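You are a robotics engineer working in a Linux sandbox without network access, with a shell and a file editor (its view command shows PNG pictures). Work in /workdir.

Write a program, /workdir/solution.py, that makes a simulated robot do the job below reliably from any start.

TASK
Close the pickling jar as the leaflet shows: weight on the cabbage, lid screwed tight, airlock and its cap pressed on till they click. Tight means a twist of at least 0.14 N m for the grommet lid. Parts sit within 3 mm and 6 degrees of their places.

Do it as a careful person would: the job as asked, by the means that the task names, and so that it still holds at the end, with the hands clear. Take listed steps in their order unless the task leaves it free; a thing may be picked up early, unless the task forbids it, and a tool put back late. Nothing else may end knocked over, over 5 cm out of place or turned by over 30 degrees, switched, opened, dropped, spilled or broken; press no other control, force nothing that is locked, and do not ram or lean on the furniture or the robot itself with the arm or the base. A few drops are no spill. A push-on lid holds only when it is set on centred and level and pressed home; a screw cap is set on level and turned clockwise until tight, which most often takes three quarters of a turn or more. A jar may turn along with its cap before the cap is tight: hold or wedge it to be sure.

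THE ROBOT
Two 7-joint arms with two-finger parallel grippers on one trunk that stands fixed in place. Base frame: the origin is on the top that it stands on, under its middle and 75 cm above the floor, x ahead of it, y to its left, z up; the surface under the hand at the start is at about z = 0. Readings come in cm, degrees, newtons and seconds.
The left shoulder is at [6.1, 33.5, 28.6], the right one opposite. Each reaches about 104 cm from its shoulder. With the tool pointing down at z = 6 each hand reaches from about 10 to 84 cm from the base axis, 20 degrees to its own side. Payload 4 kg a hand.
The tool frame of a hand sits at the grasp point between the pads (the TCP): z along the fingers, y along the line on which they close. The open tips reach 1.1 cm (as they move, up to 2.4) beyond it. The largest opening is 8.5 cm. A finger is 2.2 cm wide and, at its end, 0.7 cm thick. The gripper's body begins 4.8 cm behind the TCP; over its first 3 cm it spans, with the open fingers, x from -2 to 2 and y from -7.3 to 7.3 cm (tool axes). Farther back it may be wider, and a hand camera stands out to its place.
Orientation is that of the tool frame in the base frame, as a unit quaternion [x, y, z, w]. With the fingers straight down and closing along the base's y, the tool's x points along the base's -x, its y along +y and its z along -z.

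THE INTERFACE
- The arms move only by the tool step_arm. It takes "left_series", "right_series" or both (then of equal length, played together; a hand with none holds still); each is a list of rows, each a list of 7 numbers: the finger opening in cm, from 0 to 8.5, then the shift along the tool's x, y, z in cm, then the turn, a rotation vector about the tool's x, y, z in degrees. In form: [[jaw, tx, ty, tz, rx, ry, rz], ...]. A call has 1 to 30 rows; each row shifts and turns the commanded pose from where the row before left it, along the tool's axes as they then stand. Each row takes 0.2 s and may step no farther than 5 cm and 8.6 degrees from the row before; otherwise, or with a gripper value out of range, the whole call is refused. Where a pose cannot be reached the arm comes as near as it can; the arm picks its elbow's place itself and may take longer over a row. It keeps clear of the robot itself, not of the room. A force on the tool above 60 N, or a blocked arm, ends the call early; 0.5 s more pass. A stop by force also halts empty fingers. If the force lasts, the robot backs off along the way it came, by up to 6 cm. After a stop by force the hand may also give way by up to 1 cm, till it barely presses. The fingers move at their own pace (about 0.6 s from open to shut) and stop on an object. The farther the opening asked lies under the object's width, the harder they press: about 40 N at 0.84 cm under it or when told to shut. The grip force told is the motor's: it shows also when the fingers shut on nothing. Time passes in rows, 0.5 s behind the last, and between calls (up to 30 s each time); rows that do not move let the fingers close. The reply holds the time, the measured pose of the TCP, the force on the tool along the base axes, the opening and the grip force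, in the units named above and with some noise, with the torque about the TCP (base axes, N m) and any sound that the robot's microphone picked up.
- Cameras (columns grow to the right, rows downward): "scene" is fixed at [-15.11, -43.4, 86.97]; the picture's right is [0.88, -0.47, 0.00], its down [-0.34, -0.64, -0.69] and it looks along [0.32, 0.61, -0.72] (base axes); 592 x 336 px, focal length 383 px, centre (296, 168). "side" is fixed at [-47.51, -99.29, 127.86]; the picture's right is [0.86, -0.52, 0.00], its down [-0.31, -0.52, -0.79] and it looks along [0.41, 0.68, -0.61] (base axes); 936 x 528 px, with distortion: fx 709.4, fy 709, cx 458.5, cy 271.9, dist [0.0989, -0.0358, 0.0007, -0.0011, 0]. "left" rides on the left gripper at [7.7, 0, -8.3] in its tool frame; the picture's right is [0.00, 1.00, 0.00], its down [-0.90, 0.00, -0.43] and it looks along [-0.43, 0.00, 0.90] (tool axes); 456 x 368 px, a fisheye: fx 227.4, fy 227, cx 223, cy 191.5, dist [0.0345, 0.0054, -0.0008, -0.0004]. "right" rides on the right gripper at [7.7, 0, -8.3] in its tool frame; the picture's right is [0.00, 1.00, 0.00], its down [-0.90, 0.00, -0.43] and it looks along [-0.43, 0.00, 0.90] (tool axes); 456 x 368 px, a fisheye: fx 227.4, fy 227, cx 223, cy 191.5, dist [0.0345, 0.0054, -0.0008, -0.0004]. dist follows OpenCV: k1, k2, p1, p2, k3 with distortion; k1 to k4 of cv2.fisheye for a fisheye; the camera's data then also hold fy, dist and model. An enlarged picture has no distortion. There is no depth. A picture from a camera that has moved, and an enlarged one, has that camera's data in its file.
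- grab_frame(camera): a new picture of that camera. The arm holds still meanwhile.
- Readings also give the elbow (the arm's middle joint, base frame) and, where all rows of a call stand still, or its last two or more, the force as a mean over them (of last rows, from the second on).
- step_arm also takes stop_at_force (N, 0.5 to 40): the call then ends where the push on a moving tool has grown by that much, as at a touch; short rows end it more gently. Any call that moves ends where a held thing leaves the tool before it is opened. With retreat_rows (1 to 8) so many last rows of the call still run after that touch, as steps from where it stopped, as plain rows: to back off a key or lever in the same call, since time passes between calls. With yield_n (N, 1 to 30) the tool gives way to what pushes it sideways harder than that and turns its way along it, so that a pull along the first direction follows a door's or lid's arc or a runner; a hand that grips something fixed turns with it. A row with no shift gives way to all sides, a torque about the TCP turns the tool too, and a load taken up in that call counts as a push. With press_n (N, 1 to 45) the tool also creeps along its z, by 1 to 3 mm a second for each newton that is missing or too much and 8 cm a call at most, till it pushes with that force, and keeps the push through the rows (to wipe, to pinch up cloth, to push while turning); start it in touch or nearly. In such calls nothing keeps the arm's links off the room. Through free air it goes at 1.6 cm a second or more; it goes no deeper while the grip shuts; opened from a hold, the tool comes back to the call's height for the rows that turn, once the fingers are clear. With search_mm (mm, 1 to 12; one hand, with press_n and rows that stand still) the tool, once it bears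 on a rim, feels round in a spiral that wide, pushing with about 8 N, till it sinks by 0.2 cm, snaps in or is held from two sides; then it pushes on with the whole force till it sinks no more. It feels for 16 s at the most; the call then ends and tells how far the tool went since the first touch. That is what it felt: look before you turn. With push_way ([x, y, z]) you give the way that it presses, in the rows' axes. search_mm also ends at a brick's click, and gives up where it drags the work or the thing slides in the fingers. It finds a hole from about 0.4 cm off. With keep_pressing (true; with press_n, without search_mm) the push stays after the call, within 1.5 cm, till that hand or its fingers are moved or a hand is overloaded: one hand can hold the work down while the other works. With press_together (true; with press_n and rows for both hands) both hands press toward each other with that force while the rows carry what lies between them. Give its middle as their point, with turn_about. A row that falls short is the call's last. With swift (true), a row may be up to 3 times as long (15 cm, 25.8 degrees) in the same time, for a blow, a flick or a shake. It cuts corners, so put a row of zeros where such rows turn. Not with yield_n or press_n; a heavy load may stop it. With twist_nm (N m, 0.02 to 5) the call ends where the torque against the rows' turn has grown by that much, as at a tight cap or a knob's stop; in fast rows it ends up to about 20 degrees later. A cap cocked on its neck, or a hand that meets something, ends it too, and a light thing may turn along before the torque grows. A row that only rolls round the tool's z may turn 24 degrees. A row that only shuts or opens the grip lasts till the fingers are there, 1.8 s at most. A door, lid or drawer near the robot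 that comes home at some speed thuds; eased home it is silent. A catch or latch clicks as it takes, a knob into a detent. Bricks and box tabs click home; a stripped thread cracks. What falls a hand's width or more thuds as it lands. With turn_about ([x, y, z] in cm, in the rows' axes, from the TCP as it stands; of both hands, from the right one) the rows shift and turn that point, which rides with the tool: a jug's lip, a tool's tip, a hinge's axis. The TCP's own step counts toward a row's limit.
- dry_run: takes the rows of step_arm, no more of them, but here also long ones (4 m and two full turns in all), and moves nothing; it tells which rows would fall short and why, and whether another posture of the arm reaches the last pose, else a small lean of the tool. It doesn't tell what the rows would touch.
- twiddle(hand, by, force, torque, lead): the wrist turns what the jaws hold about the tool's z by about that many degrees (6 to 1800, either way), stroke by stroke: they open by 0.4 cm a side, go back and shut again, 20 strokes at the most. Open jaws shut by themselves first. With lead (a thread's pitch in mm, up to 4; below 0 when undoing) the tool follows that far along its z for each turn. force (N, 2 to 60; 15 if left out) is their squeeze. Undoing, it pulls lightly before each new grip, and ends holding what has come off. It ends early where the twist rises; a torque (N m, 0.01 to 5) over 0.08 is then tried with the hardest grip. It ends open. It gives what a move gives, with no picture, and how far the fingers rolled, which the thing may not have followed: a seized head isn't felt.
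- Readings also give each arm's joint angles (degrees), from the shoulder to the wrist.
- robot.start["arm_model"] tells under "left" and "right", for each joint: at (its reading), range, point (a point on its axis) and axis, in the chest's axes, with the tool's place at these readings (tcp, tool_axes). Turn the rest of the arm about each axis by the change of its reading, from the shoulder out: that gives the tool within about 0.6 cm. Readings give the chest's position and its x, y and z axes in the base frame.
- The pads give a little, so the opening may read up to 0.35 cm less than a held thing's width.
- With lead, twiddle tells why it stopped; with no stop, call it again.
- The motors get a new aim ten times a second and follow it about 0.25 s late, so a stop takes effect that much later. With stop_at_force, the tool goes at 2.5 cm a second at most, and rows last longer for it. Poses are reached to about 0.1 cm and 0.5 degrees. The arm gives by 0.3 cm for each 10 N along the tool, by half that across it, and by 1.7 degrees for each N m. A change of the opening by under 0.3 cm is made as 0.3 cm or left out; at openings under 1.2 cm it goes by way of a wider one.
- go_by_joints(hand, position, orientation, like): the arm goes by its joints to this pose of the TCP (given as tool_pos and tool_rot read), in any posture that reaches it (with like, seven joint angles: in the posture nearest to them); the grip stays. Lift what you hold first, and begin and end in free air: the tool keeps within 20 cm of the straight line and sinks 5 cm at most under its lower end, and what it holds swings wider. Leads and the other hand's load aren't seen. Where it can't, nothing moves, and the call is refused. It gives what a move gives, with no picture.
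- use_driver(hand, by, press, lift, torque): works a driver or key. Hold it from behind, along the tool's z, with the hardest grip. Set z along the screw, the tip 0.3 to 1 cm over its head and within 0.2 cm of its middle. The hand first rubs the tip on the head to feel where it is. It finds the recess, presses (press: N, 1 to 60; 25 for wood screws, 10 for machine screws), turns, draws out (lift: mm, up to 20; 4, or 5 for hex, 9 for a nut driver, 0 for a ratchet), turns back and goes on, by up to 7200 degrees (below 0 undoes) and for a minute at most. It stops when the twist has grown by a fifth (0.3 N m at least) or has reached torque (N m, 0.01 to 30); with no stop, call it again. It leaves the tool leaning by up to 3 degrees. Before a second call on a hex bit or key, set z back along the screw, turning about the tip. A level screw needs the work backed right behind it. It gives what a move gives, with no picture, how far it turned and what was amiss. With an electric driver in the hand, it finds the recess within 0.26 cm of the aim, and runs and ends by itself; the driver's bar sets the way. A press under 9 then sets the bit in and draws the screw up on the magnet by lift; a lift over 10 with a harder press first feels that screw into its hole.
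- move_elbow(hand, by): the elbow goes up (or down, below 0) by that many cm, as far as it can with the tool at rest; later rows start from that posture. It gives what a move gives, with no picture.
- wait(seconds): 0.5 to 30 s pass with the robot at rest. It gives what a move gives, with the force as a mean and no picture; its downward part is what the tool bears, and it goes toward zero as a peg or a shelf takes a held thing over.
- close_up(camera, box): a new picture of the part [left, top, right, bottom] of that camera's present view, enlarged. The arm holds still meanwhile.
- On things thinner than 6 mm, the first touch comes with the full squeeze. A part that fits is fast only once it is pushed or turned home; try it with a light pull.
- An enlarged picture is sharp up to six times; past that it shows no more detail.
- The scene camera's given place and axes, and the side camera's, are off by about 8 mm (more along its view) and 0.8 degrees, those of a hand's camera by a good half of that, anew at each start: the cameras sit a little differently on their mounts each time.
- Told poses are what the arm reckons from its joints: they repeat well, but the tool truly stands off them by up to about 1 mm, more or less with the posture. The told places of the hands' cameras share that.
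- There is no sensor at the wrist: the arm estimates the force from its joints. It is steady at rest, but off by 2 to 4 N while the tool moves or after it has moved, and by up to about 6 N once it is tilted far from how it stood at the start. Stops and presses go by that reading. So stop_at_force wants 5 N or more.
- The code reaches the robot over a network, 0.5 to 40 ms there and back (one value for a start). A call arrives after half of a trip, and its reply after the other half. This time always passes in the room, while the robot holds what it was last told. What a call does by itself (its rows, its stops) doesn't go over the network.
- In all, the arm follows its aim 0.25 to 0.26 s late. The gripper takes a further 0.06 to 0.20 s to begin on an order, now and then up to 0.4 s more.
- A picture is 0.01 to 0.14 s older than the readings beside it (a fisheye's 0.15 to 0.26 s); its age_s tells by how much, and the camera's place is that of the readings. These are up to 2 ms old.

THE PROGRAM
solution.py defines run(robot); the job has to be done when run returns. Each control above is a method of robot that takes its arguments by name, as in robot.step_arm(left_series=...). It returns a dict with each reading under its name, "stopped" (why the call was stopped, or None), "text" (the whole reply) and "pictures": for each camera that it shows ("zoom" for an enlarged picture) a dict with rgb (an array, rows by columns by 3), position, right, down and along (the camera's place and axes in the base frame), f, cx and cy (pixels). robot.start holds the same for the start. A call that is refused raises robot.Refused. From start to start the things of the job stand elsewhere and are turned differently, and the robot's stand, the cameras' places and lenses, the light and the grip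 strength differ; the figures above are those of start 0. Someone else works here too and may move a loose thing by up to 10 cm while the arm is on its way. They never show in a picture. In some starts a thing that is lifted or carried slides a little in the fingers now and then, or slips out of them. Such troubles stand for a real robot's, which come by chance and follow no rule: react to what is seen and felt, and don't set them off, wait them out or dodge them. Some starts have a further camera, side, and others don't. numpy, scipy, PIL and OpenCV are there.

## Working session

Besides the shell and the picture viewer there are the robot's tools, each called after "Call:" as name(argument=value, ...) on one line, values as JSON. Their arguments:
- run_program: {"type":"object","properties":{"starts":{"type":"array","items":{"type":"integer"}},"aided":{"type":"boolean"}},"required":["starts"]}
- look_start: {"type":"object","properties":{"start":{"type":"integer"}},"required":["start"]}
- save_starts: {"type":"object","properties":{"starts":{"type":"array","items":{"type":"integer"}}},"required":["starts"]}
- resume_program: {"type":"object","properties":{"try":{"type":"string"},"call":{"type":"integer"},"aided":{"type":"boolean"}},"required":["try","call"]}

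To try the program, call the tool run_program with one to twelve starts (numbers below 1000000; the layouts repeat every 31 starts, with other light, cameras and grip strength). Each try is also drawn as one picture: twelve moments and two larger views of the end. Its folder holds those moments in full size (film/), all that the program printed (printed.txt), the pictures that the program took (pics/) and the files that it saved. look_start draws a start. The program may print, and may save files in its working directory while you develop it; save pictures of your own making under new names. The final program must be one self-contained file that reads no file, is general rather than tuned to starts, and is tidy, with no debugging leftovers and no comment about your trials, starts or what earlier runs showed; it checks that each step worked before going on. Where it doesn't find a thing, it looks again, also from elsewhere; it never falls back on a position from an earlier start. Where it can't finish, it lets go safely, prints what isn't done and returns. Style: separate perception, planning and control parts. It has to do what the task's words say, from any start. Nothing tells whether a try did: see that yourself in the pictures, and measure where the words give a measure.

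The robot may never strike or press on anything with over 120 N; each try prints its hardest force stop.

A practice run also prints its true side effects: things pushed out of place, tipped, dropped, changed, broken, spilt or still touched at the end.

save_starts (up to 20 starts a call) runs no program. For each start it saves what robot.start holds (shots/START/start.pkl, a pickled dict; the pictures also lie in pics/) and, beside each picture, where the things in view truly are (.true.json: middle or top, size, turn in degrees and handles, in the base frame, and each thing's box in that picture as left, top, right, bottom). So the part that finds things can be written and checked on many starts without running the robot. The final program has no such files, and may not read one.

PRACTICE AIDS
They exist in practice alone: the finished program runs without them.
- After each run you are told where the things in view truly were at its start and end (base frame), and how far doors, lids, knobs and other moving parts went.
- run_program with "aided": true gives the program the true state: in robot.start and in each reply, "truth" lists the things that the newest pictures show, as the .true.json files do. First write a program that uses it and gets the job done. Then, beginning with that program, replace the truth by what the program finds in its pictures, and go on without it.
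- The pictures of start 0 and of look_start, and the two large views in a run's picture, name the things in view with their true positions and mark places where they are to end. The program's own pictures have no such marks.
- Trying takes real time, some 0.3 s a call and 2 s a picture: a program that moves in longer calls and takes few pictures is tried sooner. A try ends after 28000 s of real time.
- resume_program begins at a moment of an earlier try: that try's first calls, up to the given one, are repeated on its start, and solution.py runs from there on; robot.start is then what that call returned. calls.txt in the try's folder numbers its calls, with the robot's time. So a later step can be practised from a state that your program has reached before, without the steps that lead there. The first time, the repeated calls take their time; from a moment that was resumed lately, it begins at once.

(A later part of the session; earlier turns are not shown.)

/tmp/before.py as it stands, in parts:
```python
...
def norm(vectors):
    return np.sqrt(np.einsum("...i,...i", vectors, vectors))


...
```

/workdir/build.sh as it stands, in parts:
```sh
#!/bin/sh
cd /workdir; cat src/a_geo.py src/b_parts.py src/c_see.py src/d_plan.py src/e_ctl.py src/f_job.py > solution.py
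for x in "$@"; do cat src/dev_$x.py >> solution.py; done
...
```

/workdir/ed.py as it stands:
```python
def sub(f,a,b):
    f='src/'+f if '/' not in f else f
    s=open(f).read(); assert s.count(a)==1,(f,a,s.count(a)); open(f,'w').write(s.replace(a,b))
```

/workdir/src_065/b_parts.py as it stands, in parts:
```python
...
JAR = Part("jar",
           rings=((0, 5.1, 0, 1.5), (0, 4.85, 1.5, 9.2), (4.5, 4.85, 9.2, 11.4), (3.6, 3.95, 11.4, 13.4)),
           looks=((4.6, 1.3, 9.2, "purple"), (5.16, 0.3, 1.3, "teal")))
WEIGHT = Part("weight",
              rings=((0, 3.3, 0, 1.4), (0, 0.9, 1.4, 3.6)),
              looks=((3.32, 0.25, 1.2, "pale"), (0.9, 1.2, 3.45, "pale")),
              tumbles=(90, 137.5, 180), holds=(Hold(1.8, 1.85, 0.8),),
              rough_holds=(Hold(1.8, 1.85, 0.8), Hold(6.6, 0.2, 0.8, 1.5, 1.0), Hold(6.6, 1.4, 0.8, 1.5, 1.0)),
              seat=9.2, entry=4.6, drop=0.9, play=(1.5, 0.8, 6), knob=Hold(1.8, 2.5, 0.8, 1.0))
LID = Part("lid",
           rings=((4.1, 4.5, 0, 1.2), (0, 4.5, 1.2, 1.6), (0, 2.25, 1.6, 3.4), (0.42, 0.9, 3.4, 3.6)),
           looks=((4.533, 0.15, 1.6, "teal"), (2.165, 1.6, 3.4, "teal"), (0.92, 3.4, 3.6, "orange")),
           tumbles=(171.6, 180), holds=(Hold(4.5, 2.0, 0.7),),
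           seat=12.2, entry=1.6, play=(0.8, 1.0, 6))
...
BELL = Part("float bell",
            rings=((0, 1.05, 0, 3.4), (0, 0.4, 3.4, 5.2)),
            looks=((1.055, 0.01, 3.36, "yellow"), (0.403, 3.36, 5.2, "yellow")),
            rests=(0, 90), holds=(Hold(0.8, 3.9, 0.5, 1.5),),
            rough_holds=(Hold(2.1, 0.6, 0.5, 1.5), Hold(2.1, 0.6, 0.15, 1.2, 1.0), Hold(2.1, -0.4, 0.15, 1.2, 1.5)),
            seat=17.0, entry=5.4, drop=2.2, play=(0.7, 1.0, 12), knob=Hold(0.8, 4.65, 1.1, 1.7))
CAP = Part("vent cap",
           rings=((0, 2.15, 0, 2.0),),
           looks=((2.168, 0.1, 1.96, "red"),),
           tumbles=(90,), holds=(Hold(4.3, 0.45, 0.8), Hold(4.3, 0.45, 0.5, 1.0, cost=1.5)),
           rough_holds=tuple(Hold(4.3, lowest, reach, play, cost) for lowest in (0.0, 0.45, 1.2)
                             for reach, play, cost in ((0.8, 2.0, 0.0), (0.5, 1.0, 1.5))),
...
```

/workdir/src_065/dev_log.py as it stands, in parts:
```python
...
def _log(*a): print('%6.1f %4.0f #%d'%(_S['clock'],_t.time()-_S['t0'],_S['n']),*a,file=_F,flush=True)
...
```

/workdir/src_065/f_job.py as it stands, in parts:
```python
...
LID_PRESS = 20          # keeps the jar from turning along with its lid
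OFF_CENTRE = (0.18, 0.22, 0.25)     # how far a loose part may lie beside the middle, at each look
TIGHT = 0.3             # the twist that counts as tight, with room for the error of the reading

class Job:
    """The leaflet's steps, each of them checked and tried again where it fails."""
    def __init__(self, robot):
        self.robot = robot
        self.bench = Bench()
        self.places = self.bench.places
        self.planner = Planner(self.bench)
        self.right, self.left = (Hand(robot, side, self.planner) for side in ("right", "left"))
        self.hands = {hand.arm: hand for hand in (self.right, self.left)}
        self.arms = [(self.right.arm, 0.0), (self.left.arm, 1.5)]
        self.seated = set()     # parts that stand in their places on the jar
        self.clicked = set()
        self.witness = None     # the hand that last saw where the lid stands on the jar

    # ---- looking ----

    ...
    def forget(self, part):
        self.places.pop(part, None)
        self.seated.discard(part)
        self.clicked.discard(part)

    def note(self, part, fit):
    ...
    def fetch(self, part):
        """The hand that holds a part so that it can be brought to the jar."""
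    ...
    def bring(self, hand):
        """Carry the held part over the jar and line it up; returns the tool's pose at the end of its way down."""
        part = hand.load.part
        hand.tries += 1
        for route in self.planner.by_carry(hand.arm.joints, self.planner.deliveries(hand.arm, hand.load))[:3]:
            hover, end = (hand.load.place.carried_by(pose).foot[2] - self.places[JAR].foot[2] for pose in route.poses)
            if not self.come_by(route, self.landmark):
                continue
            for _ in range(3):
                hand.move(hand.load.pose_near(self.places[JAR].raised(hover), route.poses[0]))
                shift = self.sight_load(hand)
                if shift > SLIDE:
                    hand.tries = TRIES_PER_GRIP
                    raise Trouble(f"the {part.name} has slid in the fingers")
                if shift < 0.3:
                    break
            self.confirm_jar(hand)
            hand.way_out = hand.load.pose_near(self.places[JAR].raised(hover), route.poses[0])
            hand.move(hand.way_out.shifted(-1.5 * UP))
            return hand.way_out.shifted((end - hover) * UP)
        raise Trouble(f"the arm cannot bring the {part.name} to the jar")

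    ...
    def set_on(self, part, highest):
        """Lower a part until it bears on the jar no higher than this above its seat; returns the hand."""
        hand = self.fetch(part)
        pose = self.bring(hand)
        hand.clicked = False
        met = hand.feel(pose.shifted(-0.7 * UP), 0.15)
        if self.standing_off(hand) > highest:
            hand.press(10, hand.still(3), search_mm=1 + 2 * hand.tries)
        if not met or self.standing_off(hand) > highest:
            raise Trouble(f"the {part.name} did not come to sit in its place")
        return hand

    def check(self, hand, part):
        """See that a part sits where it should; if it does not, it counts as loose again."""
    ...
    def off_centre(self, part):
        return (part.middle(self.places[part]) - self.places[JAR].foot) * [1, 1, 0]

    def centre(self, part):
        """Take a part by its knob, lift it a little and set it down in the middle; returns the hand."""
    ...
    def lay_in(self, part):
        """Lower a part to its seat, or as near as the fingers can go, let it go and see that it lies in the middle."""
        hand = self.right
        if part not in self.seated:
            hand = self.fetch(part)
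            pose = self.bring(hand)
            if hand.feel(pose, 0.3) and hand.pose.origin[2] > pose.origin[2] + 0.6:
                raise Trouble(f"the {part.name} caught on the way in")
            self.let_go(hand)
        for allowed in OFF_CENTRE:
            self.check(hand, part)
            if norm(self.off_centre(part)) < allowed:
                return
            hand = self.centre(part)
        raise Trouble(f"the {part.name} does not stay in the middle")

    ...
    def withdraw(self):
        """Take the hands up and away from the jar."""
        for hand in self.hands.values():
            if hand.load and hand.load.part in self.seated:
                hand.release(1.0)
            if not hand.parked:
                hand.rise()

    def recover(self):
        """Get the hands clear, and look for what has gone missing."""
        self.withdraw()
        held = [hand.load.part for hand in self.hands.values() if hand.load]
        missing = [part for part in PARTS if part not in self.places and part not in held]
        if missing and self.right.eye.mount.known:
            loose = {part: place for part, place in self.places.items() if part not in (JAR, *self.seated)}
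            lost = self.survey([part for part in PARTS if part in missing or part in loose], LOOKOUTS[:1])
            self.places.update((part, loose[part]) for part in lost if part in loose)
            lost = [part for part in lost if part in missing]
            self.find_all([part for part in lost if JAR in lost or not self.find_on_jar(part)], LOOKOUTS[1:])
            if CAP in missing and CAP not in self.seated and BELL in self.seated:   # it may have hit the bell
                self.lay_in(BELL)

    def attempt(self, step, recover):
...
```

Call:
resume_program(try="066_start27", call=136, aided=true)

```text
start 27: the program ran to its end; ended at 232 s after 1 calls; force stops 0; side effects: none; picture: runs/068_start27/film.png
truly, at the start (base frame, cm): pickling jar middle [22.0, -3.0, 7.8], turned -90.0 degrees; pickle weight middle [23.5, -14.1, 2.9], turned 178.0 degrees; float bell middle [22.3, -24.2, 3.7], turned 15.0 degrees; grommet lid middle [28.5, 14.1, 2.9], turned 2.0 degrees; airlock cup middle [16.4, 12.6, 2.8], turned 45.0 degrees; vent cap middle [12.1, -22.8, 2.1], turned -90.0 degrees; pickling leaflet middle [53.2, -3.2, 13.3], turned -91.0 degrees; bean jug middle [47.0, -32.1, 4.3], turned -90.0 degrees; masa ball middle [50.1, 24.9, 3.3]; masa ball middle [59.1, 23.9, 3.3]; pickling board middle [25.5, -2.0, 2.1], turned -90.0 degrees; pastry board middle [57.0, 35.0, 0.8], turned 180.0 degrees; pastry dough middle [57.1, 39.0, 3.3]
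truly, at the end (base frame, cm): pickling jar middle [22.0, -3.0, 7.8], turned -90.0 degrees; pickle weight middle [21.9, -2.9, 12.1], turned 158.0 degrees; float bell middle [22.3, -24.2, 3.7], turned 15.0 degrees; grommet lid middle [28.5, 14.1, 2.9], turned 2.0 degrees; airlock cup middle [16.4, 12.6, 2.8], turned 45.0 degrees; vent cap middle [12.1, -22.8, 2.1], turned -90.0 degrees; pickling board middle [25.5, -2.0, 2.1], turned -90.0 degrees; cherry stoner plunger middle [27.0, 74.0, 18.7], slid to -0.0 (shut 0.0, open 3.4); pickling leaflet middle [53.2, -3.2, 13.3], turned -91.0 degrees; nutcracker lever middle [40.8, 55.0, 19.6], turned to -95.0 degrees (shut -95.0, open 0.0); bean jug middle [47.0, -32.1, 4.3], turned -90.0 degrees
truly, parts that move: cherry stoner plunger slides from 0 (shut) to 34 (open) mm: -0 at the start, -0 to -0 on the way, -0 at the end; nutcracker lever turns from -95 (shut) to 0 (open) degrees: -95 at the start, -95 to -95 on the way, -95 at the end
pickling jar [22.0, -3.0, 7.8]
pickle weight [21.9, -2.9, 12.1]
grommet lid [28.5, 14.1, 2.9]
```

Call:
resume_program(try="066_start27", call=184, aided=true)

```text
start 27: the program ran to its end; ended at 290 s after 1 calls; force stops 0; side effects: none; picture: runs/069_start27/film.png
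truly, at the start (base frame, cm): pickling jar middle [22.0, -3.0, 7.8], turned -90.0 degrees; pickle weight middle [23.5, -14.1, 2.9], turned 178.0 degrees; float bell middle [22.3, -24.2, 3.7], turned 15.0 degrees; grommet lid middle [28.5, 14.1, 2.9], turned 2.0 degrees; airlock cup middle [16.4, 12.6, 2.8], turned 45.0 degrees; vent cap middle [12.1, -22.8, 2.1], turned -90.0 degrees; pickling leaflet middle [53.2, -3.2, 13.3], turned -91.0 degrees; bean jug middle [47.0, -32.1, 4.3], turned -90.0 degrees; masa ball middle [50.1, 24.9, 3.3]; masa ball middle [59.1, 23.9, 3.3]; pickling board middle [25.5, -2.0, 2.1], turned -90.0 degrees; pastry board middle [57.0, 35.0, 0.8], turned 180.0 degrees; pastry dough middle [57.1, 39.0, 3.3]
truly, at the end (base frame, cm): pickling jar middle [22.0, -3.0, 7.8], turned -90.0 degrees; pickle weight middle [21.9, -2.9, 12.1], turned 158.0 degrees; float bell middle [22.3, -24.2, 3.7], turned 15.0 degrees; grommet lid middle [40.4, -2.6, 2.6], turned 127.0 degrees; airlock cup middle [16.4, 12.6, 2.8], turned 45.0 degrees; vent cap middle [12.1, -22.8, 2.1], turned -90.0 degrees; pickling board middle [25.5, -2.0, 2.1], turned -90.0 degrees; cherry stoner plunger middle [27.0, 74.0, 18.7], slid to -0.0 (shut 0.0, open 3.4); pickling leaflet middle [53.4, -3.2, 13.3], turned -91.0 degrees; nutcracker lever middle [40.8, 55.0, 19.6], turned to -95.0 degrees (shut -95.0, open 0.0); bean jug middle [47.0, -32.1, 4.3], turned -90.0 degrees; masa ball middle [50.1, 24.9, 3.3]
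truly, parts that move: cherry stoner plunger slides from 0 (shut) to 34 (open) mm: -0 at the start, -0 to -0 on the way, -0 at the end; nutcracker lever turns from -95 (shut) to 0 (open) degrees: -95 at the start, -95 to -95 on the way, -95 at the end
pickling jar [22.0, -3.0, 7.8]
pickle weight [21.9, -2.9, 12.1]
grommet lid [40.4, -2.6, 2.6]
```

Call:
resume_program(try="066_start27", call=239, aided=true)

```text
start 27: the program ran to its end; ended at 416 s after 1 calls; force stops 0; side effects: none; picture: runs/070_start27/film.png
truly, at the start (base frame, cm): pickling jar middle [22.0, -3.0, 7.8], turned -90.0 degrees; pickle weight middle [23.5, -14.1, 2.9], turned 178.0 degrees; float bell middle [22.3, -24.2, 3.7], turned 15.0 degrees; grommet lid middle [28.5, 14.1, 2.9], turned 2.0 degrees; airlock cup middle [16.4, 12.6, 2.8], turned 45.0 degrees; vent cap middle [12.1, -22.8, 2.1], turned -90.0 degrees; pickling leaflet middle [53.2, -3.2, 13.3], turned -91.0 degrees; bean jug middle [47.0, -32.1, 4.3], turned -90.0 degrees; masa ball middle [50.1, 24.9, 3.3]; masa ball middle [59.1, 23.9, 3.3]; pickling board middle [25.5, -2.0, 2.1], turned -90.0 degrees; pastry board middle [57.0, 35.0, 0.8], turned 180.0 degrees; pastry dough middle [57.1, 39.0, 3.3]
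truly, at the end (base frame, cm): pickling jar middle [21.8, -3.0, 7.8], turned -85.0 degrees; pickle weight middle [21.8, -3.0, 12.1], turned 163.0 degrees; float bell middle [22.3, -24.2, 3.7], turned 15.0 degrees; grommet lid middle [40.4, -2.6, 2.6], turned 127.0 degrees; airlock cup middle [16.4, 12.6, 2.8], turned 45.0 degrees; vent cap middle [12.1, -22.8, 2.1], turned -90.0 degrees; pickling board middle [25.5, -2.0, 2.1], turned -90.0 degrees; cherry stoner plunger middle [27.0, 74.0, 18.7], slid to -0.0 (shut 0.0, open 3.4); nutcracker lever middle [40.8, 55.0, 19.6], turned to -95.0 degrees (shut -95.0, open 0.0); pickling leaflet middle [53.4, -3.2, 13.3], turned -91.0 degrees; bean jug middle [47.0, -32.1, 4.3], turned -90.0 degrees
truly, parts that move: cherry stoner plunger slides from 0 (shut) to 34 (open) mm: -0 at the start, -0 to -0 on the way, -0 at the end; nutcracker lever turns from -95 (shut) to 0 (open) degrees: -95 at the start, -95 to -95 on the way, -95 at the end
pickling jar [21.8, -3.0, 7.8]
pickle weight [21.8, -3.0, 12.1]
grommet lid [40.4, -2.6, 2.6]
```

```bash
cd /workdir && python3 - <<'E'
import ed
f='f_job.py'
ed.sub(f,"""OFF_CENTRE = (0.18, 0.22, 0.25)     # how far a loose part may lie beside the middle, at each look
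""","""OFF_CENTRE = {WEIGHT: 0.1, BELL: 0.18}  # a loose part is centred anew from here on; the weight may still creep
FAR_OFF_CENTRE = 0.25   # the most that is put up with where centring does not help
COVERED = {LID: WEIGHT, CAP: BELL}
""")
ed.sub(f,"""        self.clicked = set()
        self.witness""","""        self.clicked = set()
        self.centred = set()
        self.allowance = dict(OFF_CENTRE)
        self.witness""")
ed.sub(f,"""        self.seated.discard(part)
        self.clicked.discard(part)
""","""        for state in (self.seated, self.clicked, self.centred):
            state.discard(part)
""")
ed.sub(f,"""        for allowed in OFF_CENTRE:
            self.check(hand, part)
            if norm(self.off_centre(part)) < allowed:
                return
            hand = self.centre(part)
""","""        for _ in range(3):
            self.check(hand, part)
            if norm(self.off_centre(part)) < self.allowance[part]:
                return self.centred.add(part)
            self.allowance[part] = min(self.allowance[part] + 0.04, FAR_OFF_CENTRE)
            hand = self.centre(part)
""")
ed.sub(f,"""        hand = self.fetch(part)
        pose = self.bring(hand)
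        hand.clicked = False
""","""        on_bench = part in self.places and self.places[part].foot[2] < JAR.height / 2
        if on_bench and part in COVERED and COVERED[part] not in self.centred:
            self.lay_in(COVERED[part])
        hand = self.fetch(part)
        pose = self.bring(hand)
        hand.clicked = False
""")
ed.sub(f,"""        if missing and self.right.eye.mount.known:
""","""        self.centred -= {COVERED.get(part) for part in missing}     # a cover that fell may have hit what it is to cover
        if missing and self.right.eye.mount.known:
""")
ed.sub(f,"""            if CAP in missing and CAP not in self.seated and BELL in self.seated:   # it may have hit the bell
                self.lay_in(BELL)
""","")
E
cat > src/dev_x7.py <<'E'

# ---- dev: force centring of the weight, stop after the lid
OFF_CENTRE[WEIGHT]=0.0
def _stop(s,part): 
    _log('STOP');s.withdraw();raise SystemExit
Job.click_on=_stop
E
cat src/dev_drop.py; ./build.sh log x7; awk 'length>120' src/f_job.py
```

```text
# ---- dev: let go of each part once in mid-carry
_D=set();_rr=Hand.run_rows;_rng=np.random.default_rng()
def _drop(s,rows,**o):
    if s.load and not o and len(rows)>=9 and s.load.part not in _D and s.load.part not in _S['job'].seated and s.tries>=1:
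        p=s.load.part;_D.add(p);k=int(_rng.integers(len(rows)//3,len(rows)));s.jaw=min(s.width+1.2,OPEN);s.load=None
        _rr(s,rows[:k]+[[s.jaw,*r[1:]] for r in rows[k:k+3]]);_log('DROPPED',p.name,s.pose.origin)
        raise Trouble('dropped '+p.name)
    return _rr(s,rows,**o)
Hand.run_rows=_drop
```

```bash
cd /workdir && python3 - <<'E'
import ed
ed.sub('f_job.py',"""                return self.centred.add(part)
""","""                self.centred.add(part)
                return
""")
E
./build.sh log x7
```

```text
(no output)
```

Call:
run_program(starts=[27,206,208,210,211,214,215,216,217,222], aided=true)

```text
start 27: the program ran to its end; ended at 420 s after 267 calls; force stops 0; side effects: none; picture: runs/071_start27/film.png
truly, at the start (base frame, cm): pickling jar middle [22.0, -3.0, 7.8], turned -90.0 degrees; pickle weight middle [23.5, -14.1, 2.9], turned 178.0 degrees; float bell middle [22.3, -24.2, 3.7], turned 15.0 degrees; grommet lid middle [28.5, 14.1, 2.9], turned 2.0 degrees; airlock cup middle [16.4, 12.6, 2.8], turned 45.0 degrees; vent cap middle [12.1, -22.8, 2.1], turned -90.0 degrees; pickling leaflet middle [53.2, -3.2, 13.3], turned -91.0 degrees; bean jug middle [47.0, -32.1, 4.3], turned -90.0 degrees; masa ball middle [50.1, 24.9, 3.3]; masa ball middle [59.1, 23.9, 3.3]; pickling board middle [25.5, -2.0, 2.1], turned -90.0 degrees; pastry board middle [57.0, 35.0, 0.8], turned 180.0 degrees; pastry dough middle [57.1, 39.0, 3.3]
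truly, at the end (base frame, cm): pickling jar middle [22.0, -2.9, 7.8], turned -92.0 degrees; pickle weight middle [22.0, -2.8, 12.1], turned -120.0 degrees; float bell middle [22.3, -24.2, 3.7], turned 15.0 degrees; grommet lid middle [22.0, -2.9, 15.1], turned 170.0 degrees; airlock cup middle [16.4, 12.6, 2.8], turned 45.0 degrees; vent cap middle [12.1, -22.8, 2.1], turned -90.0 degrees; cherry stoner plunger middle [27.0, 74.0, 18.7], slid to -0.0 (shut 0.0, open 3.4); pickling board middle [25.5, -2.0, 2.1], turned -90.0 degrees; nutcracker lever middle [40.8, 55.0, 19.6], turned to -95.0 degrees (shut -95.0, open 0.0); pickling leaflet middle [53.2, -3.2, 13.3], turned -91.0 degrees
truly, parts that move: cherry stoner plunger slides from 0 (shut) to 34 (open) mm: -0 at the start, -0 to -0 on the way, -0 at the end; nutcracker lever turns from -95 (shut) to 0 (open) degrees: -95 at the start, -95 to -95 on the way, -95 at the end
Trouble: the weight does not stay in the middle
Not done: press the airlock cup on; put the float bell in; press the vent cap on

start 206: the program ran to its end; ended at 482 s after 326 calls; force stops 0; side effects: none; picture: runs/071_start206/film.png
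truly, at the start (base frame, cm): pickling jar middle [21.9, 1.2, 7.8], turned -89.0 degrees; pickle weight middle [27.2, -14.4, 2.9], turned -157.0 degrees; float bell middle [17.7, -8.9, 3.7], turned 3.0 degrees; grommet lid middle [25.6, 21.9, 2.9], turned -56.0 degrees; airlock cup middle [11.8, 22.0, 2.8], turned 169.0 degrees; vent cap middle [16.9, -15.1, 2.1], turned 136.0 degrees; nutcracker lever middle [40.8, 60.0, 19.6], turned to -95.0 degrees (shut -95.0, open 0.0); pickling leaflet middle [50.5, 3.0, 13.3], turned -90.0 degrees; masa ball middle [50.1, 29.9, 3.3]; pastry dough middle [57.1, 44.0, 3.3]; masa ball middle [59.1, 28.9, 3.3]; pastry board middle [57.0, 40.0, 0.8], turned 180.0 degrees; butter churn crank middle [72.0, 63.1, 23.7], turned to -0.0 degrees (shut 0.0, open 360.0); scrap cup middle [55.0, 59.5, 3.0], turned 180.0 degrees; bean jug middle [47.0, -27.1, 4.3], turned -90.0 degrees; rolling pin middle [74.0, 41.0, 2.8], turned -90.0 degrees
truly, at the end (base frame, cm): pickling jar middle [21.9, 1.3, 7.8], turned -93.0 degrees; pickle weight middle [22.0, 1.3, 12.1], turned -100.0 degrees; float bell middle [17.7, -8.9, 3.7], turned 3.0 degrees; grommet lid middle [21.9, 1.3, 15.1], turned 134.0 degrees; airlock cup middle [11.8, 22.0, 2.8], turned 169.0 degrees; vent cap middle [16.9, -15.1, 2.1], turned 136.0 degrees; cherry stoner plunger middle [27.0, 79.0, 18.7], slid to -0.0 (shut 0.0, open 3.4); pickling board middle [25.4, 2.3, 2.1], turned -89.0 degrees; nutcracker lever middle [40.8, 60.0, 19.6], turned to -95.0 degrees (shut -95.0, open 0.0); pickling leaflet middle [50.5, 3.0, 13.3], turned -90.0 degrees
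truly, parts that move: nutcracker lever turns from -95 (shut) to 0 (open) degrees: -95 at the start, -95 to -95 on the way, -95 at the end; butter churn crank turns from 0 (shut) to 360 (open) degrees: -0 at the start, -0 to -0 on the way, -0 at the end; cherry stoner plunger slides from 0 (shut) to 34 (open) mm: -0 at the start, -0 to -0 on the way, -0 at the end
Trouble: the fingers did not close on the weight
Trouble: the weight is not quite where it was seen
Trouble: the weight does not stay in the middle
Trouble: the lid is no longer in the fingers
Not done: press the airlock cup on; put the float bell in; press the vent cap on

start 208: the program ran to its end; ended at 428 s after 267 calls; force stops 0; side effects: none; picture: runs/071_start208/film.png
truly, at the start (base frame, cm): pickling jar middle [22.2, -37.9, 7.8], turned -90.0 degrees; pickle weight middle [29.2, -54.1, 2.9], turned 19.0 degrees; float bell middle [21.4, -56.6, 3.7], turned -4.0 degrees; grommet lid middle [26.1, -19.7, 2.9], turned 61.0 degrees; airlock cup middle [15.2, -28.7, 2.8], turned 68.0 degrees; vent cap middle [11.4, -56.7, 1.9], turned 87.0 degrees; nutcracker lever middle [40.8, 20.0, 19.6], turned to -95.0 degrees (shut -95.0, open 0.0); masa ball middle [50.1, -10.1, 3.3]; pastry dough middle [57.0, 4.0, 3.3]; pickling leaflet middle [52.3, -37.4, 13.3], turned -90.0 degrees; masa ball middle [59.1, -11.1, 3.3]; butter churn crank middle [72.0, 23.1, 23.7], turned to -0.0 degrees (shut 0.0, open 360.0); pastry board middle [57.0, 0.0, 0.8], turned 180.0 degrees; bean jug middle [47.0, -67.1, 4.3], turned -90.0 degrees; scrap cup middle [55.0, 19.5, 3.0], turned 180.0 degrees; pickling board middle [25.7, -37.0, 2.1], turned -90.0 degrees
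truly, at the end (base frame, cm): pickling jar middle [22.5, -38.5, 7.8], turned -94.0 degrees; pickle weight middle [22.5, -38.7, 12.1], turned -36.0 degrees; float bell middle [21.4, -56.7, 3.7], turned -4.0 degrees; grommet lid middle [22.5, -38.5, 15.1], turned -154.0 degrees; airlock cup middle [15.2, -28.7, 2.8], turned 68.0 degrees; vent cap middle [11.4, -56.7, 1.8], turned 87.0 degrees; pickling board middle [25.7, -37.0, 2.1], turned -90.0 degrees; pickling leaflet middle [52.3, -37.4, 13.3], turned -90.0 degrees; cherry stoner plunger middle [27.0, 39.0, 18.7], slid to -0.0 (shut 0.0, open 3.4)
truly, parts that move: nutcracker lever turns from -95 (shut) to 0 (open) degrees: -95 at the start, -95 to -95 on the way, -95 at the end; butter churn crank turns from 0 (shut) to 360 (open) degrees: -0 at the start, -0 to -0 on the way, -0 at the end; cherry stoner plunger slides from 0 (shut) to 34 (open) mm: -0 at the start, -0 to -0 on the way, -0 at the end
Trouble: the weight is not quite where it was seen
Trouble: the lid is not quite where it was seen
Trouble: the fingers met something on the way to the lid
Trouble: the lid is not quite where it was seen
Not done: press the airlock cup on; put the float bell in; press the vent cap on

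start 210: the program ran to its end; ended at 546 s after 287 calls; force stops 0; side effects: none; picture: runs/071_start210/film.png
truly, at the start (base frame, cm): pickling jar middle [22.0, -38.0, 7.8], turned -90.0 degrees; pickle weight middle [25.0, -50.9, 2.9], turned -167.0 degrees; float bell middle [13.1, -56.6, 3.7], turned 92.0 degrees; grommet lid middle [28.8, -21.6, 2.9], turned -32.0 degrees; airlock cup middle [-1.8, -19.4, 1.8], turned -167.0 degrees; vent cap middle [24.3, -60.9, 2.1], turned 165.0 degrees; nutcracker lever middle [40.8, 20.0, 19.6], turned to -95.0 degrees (shut -95.0, open 0.0); pickling leaflet middle [53.5, -37.9, 13.3], turned -88.0 degrees; masa ball middle [50.1, -10.1, 3.3]; masa ball middle [59.1, -11.1, 3.3]; pastry dough middle [57.0, 4.0, 3.3]; bean jug middle [47.0, -67.1, 4.3], turned -90.0 degrees; pickling board middle [25.5, -37.0, 2.1], turned -90.0 degrees; pastry board middle [57.0, 0.0, 0.8], turned 180.0 degrees; butter churn crank middle [72.0, 23.1, 23.7], turned to -0.0 degrees (shut 0.0, open 360.0)
truly, at the end (base frame, cm): pickling jar middle [22.0, -38.0, 7.8], turned -91.0 degrees; pickle weight middle [22.0, -38.0, 12.1], turned -99.0 degrees; float bell middle [13.1, -56.6, 3.7], turned 92.0 degrees; grommet lid middle [22.0, -38.0, 15.1], turned 47.0 degrees; airlock cup middle [-1.8, -19.4, 1.8], turned -167.0 degrees; vent cap middle [24.3, -60.9, 2.1], turned 165.0 degrees; pickling board middle [25.5, -37.0, 2.1], turned -90.0 degrees; pickling leaflet middle [53.5, -37.9, 13.3], turned -88.0 degrees; cherry stoner plunger middle [27.0, 39.0, 18.7], slid to -0.0 (shut 0.0, open 3.4)
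truly, parts that move: nutcracker lever turns from -95 (shut) to 0 (open) degrees: -95 at the start, -95 to -95 on the way, -95 at the end; butter churn crank turns from 0 (shut) to 360 (open) degrees: -0 at the start, -0 to -0 on the way, -0 at the end; cherry stoner plunger slides from 0 (shut) to 34 (open) mm: -0 at the start, -0 to -0 on the way, -0 at the end
Trouble: the fingers did not close on the weight
Trouble: the weight is not quite where it was seen
Not done: press the airlock cup on; put the float bell in; press the vent cap on

start 211: the program ran to its end; ended at 324 s after 224 calls; force stops 0; side effects: none; picture: runs/071_start211/film.png
truly, at the start (base frame, cm): pickling jar middle [27.0, 7.0, 7.8], turned -90.0 degrees; pickle weight middle [38.2, 2.2, 2.9], turned -95.0 degrees; float bell middle [17.5, 5.4, 3.7], turned -85.0 degrees; grommet lid middle [39.0, 16.7, 2.9], turned 81.0 degrees; airlock cup middle [19.8, 15.5, 2.8], turned 91.0 degrees; vent cap middle [22.4, -13.3, 2.1], turned -5.0 degrees; nutcracker lever middle [45.8, 65.0, 19.6], turned to -95.0 degrees (shut -95.0, open 0.0); pickling leaflet middle [58.1, 7.5, 13.3], turned -87.0 degrees; masa ball middle [55.1, 34.9, 3.3]; pastry dough middle [62.1, 49.0, 3.3]; pickling board middle [30.5, 8.0, 2.1], turned -90.0 degrees; nutcracker middle [33.5, 65.0, 3.4], turned -90.0 degrees; pastry board middle [62.0, 45.0, 0.8], turned 180.0 degrees; masa ball middle [64.1, 33.9, 3.3]; scrap cup middle [60.0, 64.5, 3.0], turned 180.0 degrees; cherry stoner plunger middle [32.0, 84.0, 18.7], slid to -0.0 (shut 0.0, open 3.4)
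truly, at the end (base frame, cm): pickling jar middle [27.2, 7.2, 7.8], turned -93.0 degrees; pickle weight middle [27.2, 7.2, 12.1], turned -48.0 degrees; float bell middle [17.5, 5.4, 3.7], turned -85.0 degrees; grommet lid middle [27.2, 7.2, 15.1], turned -122.0 degrees; airlock cup middle [19.8, 15.5, 2.8], turned 91.0 degrees; vent cap middle [22.4, -13.3, 2.1], turned -5.0 degrees; pickling board middle [30.5, 8.0, 2.1], turned -90.0 degrees; cherry stoner plunger middle [32.0, 84.0, 18.7], slid to -0.0 (shut 0.0, open 3.4); nutcracker lever middle [45.8, 65.0, 19.6], turned to -95.0 degrees (shut -95.0, open 0.0); pickling leaflet middle [58.1, 7.5, 13.3], turned -87.0 degrees
truly, parts that move: nutcracker lever turns from -95 (shut) to 0 (open) degrees: -95 at the start, -95 to -95 on the way, -95 at the end; cherry stoner plunger slides from 0 (shut) to 34 (open) mm: -0 at the start, -0 to -0 on the way, -0 at the end
Not done: press the airlock cup on; put the float bell in; press the vent cap on

start 214: the program ran to its end; ended at 366 s after 252 calls; force stops 0; side effects: none; picture: runs/071_start214/film.png
truly, at the start (base frame, cm): pickling jar middle [27.0, 7.0, 7.8], turned -90.0 degrees; pickle weight middle [38.6, 6.8, 2.9], turned -71.0 degrees; float bell middle [14.1, 25.3, 1.0], turned -84.0 degrees; grommet lid middle [38.9, 28.5, 2.9], turned 92.0 degrees; airlock cup middle [26.2, 44.1, 1.8], turned -89.0 degrees; vent cap middle [28.6, -14.1, 2.1], turned -23.0 degrees; nutcracker lever middle [45.8, 65.0, 19.6], turned to -95.0 degrees (shut -95.0, open 0.0); pickling leaflet middle [55.5, 8.0, 13.3], turned -90.0 degrees; cherry stoner plunger middle [32.0, 84.0, 18.7], slid to -0.0 (shut 0.0, open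 3.4); nutcracker middle [33.5, 65.0, 3.4], turned -90.0 degrees; pickling board middle [30.5, 8.0, 2.1], turned -90.0 degrees; scrap cup middle [60.0, 64.5, 3.0], turned 180.0 degrees; walnut middle [53.8, 73.9, 1.9], turned 1.0 degrees; pastry dough middle [62.1, 49.0, 3.3]; walnut middle [50.8, 76.6, 2.0], turned -90.0 degrees; butter churn crank middle [77.0, 68.1, 23.7], turned to -0.0 degrees (shut 0.0, open 360.0)
truly, at the end (base frame, cm): pickling jar middle [27.0, 7.2, 7.8], turned -93.0 degrees; pickle weight middle [27.0, 7.3, 12.1], turned -44.0 degrees; float bell middle [14.1, 25.3, 1.0], turned -84.0 degrees; grommet lid middle [27.0, 7.2, 15.1], turned -92.0 degrees; airlock cup middle [26.2, 44.1, 1.8], turned -89.0 degrees; vent cap middle [28.6, -14.1, 2.1], turned -23.0 degrees; pickling board middle [30.5, 8.0, 2.1], turned -90.0 degrees; cherry stoner plunger middle [32.0, 84.0, 18.7], slid to -0.0 (shut 0.0, open 3.4); nutcracker lever middle [45.8, 65.0, 19.6], turned to -95.0 degrees (shut -95.0, open 0.0); pickling leaflet middle [55.5, 8.0, 13.3], turned -90.0 degrees
truly, parts that move: nutcracker lever turns from -95 (shut) to 0 (open) degrees: -95 at the start, -95 to -95 on the way, -95 at the end; cherry stoner plunger slides from 0 (shut) to 34 (open) mm: -0 at the start, -0 to -0 on the way, -0 at the end; butter churn crank turns from 0 (shut) to 360 (open) degrees: -0 at the start, -0 to -0 on the way, -0 at the end
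Trouble: the weight does not stay in the middle
Not done: press the airlock cup on; put the float bell in; press the vent cap on

start 215: the program ran to its end; ended at 404 s after 254 calls; force stops 0; side effects: none; picture: runs/071_start215/film.png
truly, at the start (base frame, cm): pickling jar middle [27.0, -33.0, 7.8], turned -90.0 degrees; pickle weight middle [35.7, -47.6, 2.9], turned 36.0 degrees; float bell middle [13.6, -28.5, 1.0], turned 100.0 degrees; grommet lid middle [30.7, -19.6, 2.9], turned 33.0 degrees; airlock cup middle [20.7, -17.8, 2.8], turned -180.0 degrees; vent cap middle [24.3, -53.0, 2.1], turned 134.0 degrees; masa ball middle [55.1, -5.1, 3.3]; masa ball middle [64.1, -6.1, 3.3]; pastry board middle [62.0, 5.0, 0.8], turned 180.0 degrees; pastry dough middle [62.0, 9.0, 3.3]; pickling leaflet middle [56.0, -32.8, 13.3], turned -88.0 degrees; nutcracker lever middle [45.8, 25.0, 19.6], turned to -95.0 degrees (shut -95.0, open 0.0); bean jug middle [52.0, -62.1, 4.3], turned -90.0 degrees; rolling pin middle [79.0, 6.0, 2.8], turned -90.0 degrees; pickling board middle [30.5, -32.0, 2.1], turned -90.0 degrees; scrap cup middle [60.0, 24.5, 3.0], turned 180.0 degrees
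truly, at the end (base frame, cm): pickling jar middle [27.1, -32.9, 7.8], turned -93.0 degrees; pickle weight middle [27.1, -32.8, 12.1], turned 163.0 degrees; float bell middle [13.6, -28.5, 1.0], turned 100.0 degrees; grommet lid middle [27.1, -32.9, 15.1], turned -119.0 degrees; airlock cup middle [20.7, -17.8, 2.8], turned -180.0 degrees; vent cap middle [24.3, -53.0, 2.1], turned 134.0 degrees; pickling board middle [30.5, -32.0, 2.1], turned -90.0 degrees; pickling leaflet middle [56.0, -32.8, 13.3], turned -88.0 degrees
truly, parts that move: nutcracker lever turns from -95 (shut) to 0 (open) degrees: -95 at the start, -95 to -95 on the way, -95 at the end; cherry stoner plunger slides from 0 (shut) to 34 (open) mm: -0 at the start, -0 to -0 on the way, -0 at the end
Trouble: the weight does not stay in the middle
Not done: press the airlock cup on; put the float bell in; press the vent cap on

start 216: the program ran to its end; ended at 483 s after 320 calls; force stops 0; side effects: none; picture: runs/071_start216/film.png
truly, at the start (base frame, cm): pickling jar middle [21.9, 0.8, 7.8], turned -89.0 degrees; pickle weight middle [27.5, 11.0, 2.9], turned 93.0 degrees; float bell middle [20.0, 12.3, 3.7], turned 144.0 degrees; grommet lid middle [21.9, 22.4, 2.9], turned 86.0 degrees; airlock cup middle [14.0, 13.1, 2.8], turned 64.0 degrees; vent cap middle [12.1, -1.3, 2.1], turned 43.0 degrees; nutcracker lever middle [40.8, 60.0, 19.6], turned to -95.0 degrees (shut -95.0, open 0.0); pickling leaflet middle [50.8, 2.0, 13.3], turned -91.0 degrees; pickling board middle [25.3, 1.8, 2.1], turned -89.0 degrees; butter churn crank middle [72.0, 63.1, 23.7], turned to -0.0 degrees (shut 0.0, open 360.0); pastry dough middle [57.1, 44.0, 3.3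]; scrap cup middle [55.0, 59.5, 3.0], turned 180.0 degrees; masa ball middle [50.1, 29.9, 3.3]; bean jug middle [47.0, -27.1, 4.3], turned -90.0 degrees; pastry board middle [57.0, 40.0, 0.8], turned 180.0 degrees; cherry stoner plunger middle [27.0, 79.0, 18.7], slid to -0.0 (shut 0.0, open 3.4)
truly, at the end (base frame, cm): pickling jar middle [21.8, 1.0, 7.8], turned -93.0 degrees; pickle weight middle [21.8, 0.9, 12.1], turned -149.0 degrees; float bell middle [20.0, 12.3, 3.7], turned 144.0 degrees; grommet lid middle [21.8, 1.0, 15.1], turned -118.0 degrees; airlock cup middle [14.0, 13.1, 2.8], turned 64.0 degrees; vent cap middle [12.1, -1.3, 2.1], turned 43.0 degrees; cherry stoner plunger middle [27.0, 79.0, 18.7], slid to -0.0 (shut 0.0, open 3.4); pickling board middle [25.3, 1.8, 2.1], turned -89.0 degrees; nutcracker lever middle [40.8, 60.0, 19.6], turned to -95.0 degrees (shut -95.0, open 0.0); pickling leaflet middle [50.8, 2.0, 13.3], turned -91.0 degrees
truly, parts that move: nutcracker lever turns from -95 (shut) to 0 (open) degrees: -95 at the start, -95 to -95 on the way, -95 at the end; butter churn crank turns from 0 (shut) to 360 (open) degrees: -0 at the start, -0 to -0 on the way, -0 at the end; cherry stoner plunger slides from 0 (shut) to 34 (open) mm: -0 at the start, -0 to -0 on the way, -0 at the end
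Trouble: the fingers did not close on the weight
Trouble: the weight is not quite where it was seen
Trouble: the weight is no longer in the fingers
Trouble: the weight does not stay in the middle
Not done: press the airlock cup on; put the float bell in; press the vent cap on

start 217: the program ran to its end; ended at 318 s after 212 calls; force stops 0; side effects: none; picture: runs/071_start217/film.png
truly, at the start (base frame, cm): pickling jar middle [22.0, 2.0, 7.8], turned -90.0 degrees; pickle weight middle [35.1, 20.9, 2.9], turned 92.0 degrees; float bell middle [12.7, 4.8, 3.7], turned -115.0 degrees; grommet lid middle [23.8, 18.2, 2.9], turned -10.0 degrees; airlock cup middle [12.6, 16.4, 2.8], turned -85.0 degrees; vent cap middle [22.2, -21.1, 2.1], turned 43.0 degrees; nutcracker lever middle [40.8, 60.0, 19.6], turned to -95.0 degrees (shut -95.0, open 0.0); pickling leaflet middle [50.5, 3.0, 13.3], turned -90.0 degrees; butter churn crank middle [72.0, 63.1, 23.7], turned to -0.0 degrees (shut 0.0, open 360.0); pastry dough middle [57.1, 44.0, 3.3]; masa ball middle [50.1, 29.9, 3.3]; pastry board middle [57.0, 40.0, 0.8], turned 180.0 degrees; scrap cup middle [55.0, 59.5, 3.0], turned 180.0 degrees; pickling board middle [25.5, 3.0, 2.1], turned -90.0 degrees; masa ball middle [59.1, 28.9, 3.3]; bean jug middle [47.0, -27.1, 4.3], turned -90.0 degrees
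truly, at the end (base frame, cm): pickling jar middle [22.0, 2.2, 7.8], turned -95.0 degrees; pickle weight middle [22.0, 2.2, 12.1], turned 116.0 degrees; float bell middle [12.7, 4.8, 3.7], turned -115.0 degrees; grommet lid middle [22.0, 2.2, 15.1], turned 145.0 degrees; airlock cup middle [12.6, 16.4, 2.8], turned -85.0 degrees; vent cap middle [22.2, -21.1, 2.1], turned 43.0 degrees; cherry stoner plunger middle [27.0, 79.0, 18.7], slid to -0.0 (shut 0.0, open 3.4); pickling board middle [25.5, 3.0, 2.1], turned -90.0 degrees; nutcracker lever middle [40.8, 60.0, 19.6], turned to -95.0 degrees (shut -95.0, open 0.0); pickling leaflet middle [50.5, 3.0, 13.3], turned -90.0 degrees
truly, parts that move: nutcracker lever turns from -95 (shut) to 0 (open) degrees: -95 at the start, -95 to -95 on the way, -95 at the end; butter churn crank turns from 0 (shut) to 360 (open) degrees: -0 at the start, -0 to -0 on the way, -0 at the end; cherry stoner plunger slides from 0 (shut) to 34 (open) mm: -0 at the start, -0 to -0 on the way, -0 at the end
Not done: press the airlock cup on; put the float bell in; press the vent cap on

start 222: the program ran to its end; ended at 393 s after 250 calls; force stops 0; side effects: none; picture: runs/071_start222/film.png
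truly, at the start (base frame, cm): pickling jar middle [26.8, -32.3, 7.8], turned -90.0 degrees; pickle weight middle [32.4, -45.8, 2.9], turned 69.0 degrees; float bell middle [18.9, -53.6, 3.7], turned 14.0 degrees; grommet lid middle [36.5, -19.5, 2.9], turned -116.0 degrees; airlock cup middle [21.5, -18.0, 2.8], turned -93.0 degrees; vent cap middle [26.8, -54.3, 2.1], turned 54.0 degrees; bean jug middle [52.0, -62.1, 4.3], turned -90.0 degrees; pickling leaflet middle [59.6, -32.6, 13.3], turned -88.0 degrees; nutcracker lever middle [45.8, 25.0, 19.6], turned to -95.0 degrees (shut -95.0, open 0.0); masa ball middle [55.1, -5.1, 3.3]; pickling board middle [30.3, -31.3, 2.1], turned -90.0 degrees; masa ball middle [64.1, -6.1, 3.3]; pastry dough middle [62.0, 9.0, 3.3]; pastry board middle [62.0, 5.0, 0.8], turned 180.0 degrees
truly, at the end (base frame, cm): pickling jar middle [26.9, -32.2, 7.8], turned -92.0 degrees; pickle weight middle [27.0, -32.2, 12.1], turned 173.0 degrees; float bell middle [18.9, -53.6, 3.7], turned 14.0 degrees; grommet lid middle [26.9, -32.2, 15.1], turned 99.0 degrees; airlock cup middle [21.5, -18.0, 2.8], turned -93.0 degrees; vent cap middle [26.8, -54.3, 2.1], turned 54.0 degrees; pickling board middle [30.3, -31.3, 2.1], turned -90.0 degrees; cherry stoner plunger middle [32.0, 44.0, 18.7], slid to -0.0 (shut 0.0, open 3.4); pickling leaflet middle [59.6, -32.6, 13.3], turned -88.0 degrees
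truly, parts that move: nutcracker lever turns from -95 (shut) to 0 (open) degrees: -95 at the start, -95 to -95 on the way, -95 at the end; cherry stoner plunger slides from 0 (shut) to 34 (open) mm: -0 at the start, -0 to -0 on the way, -0 at the end
Trouble: the weight does not stay in the middle
Not done: press the airlock cup on; put the float bell in; press the vent cap on
```

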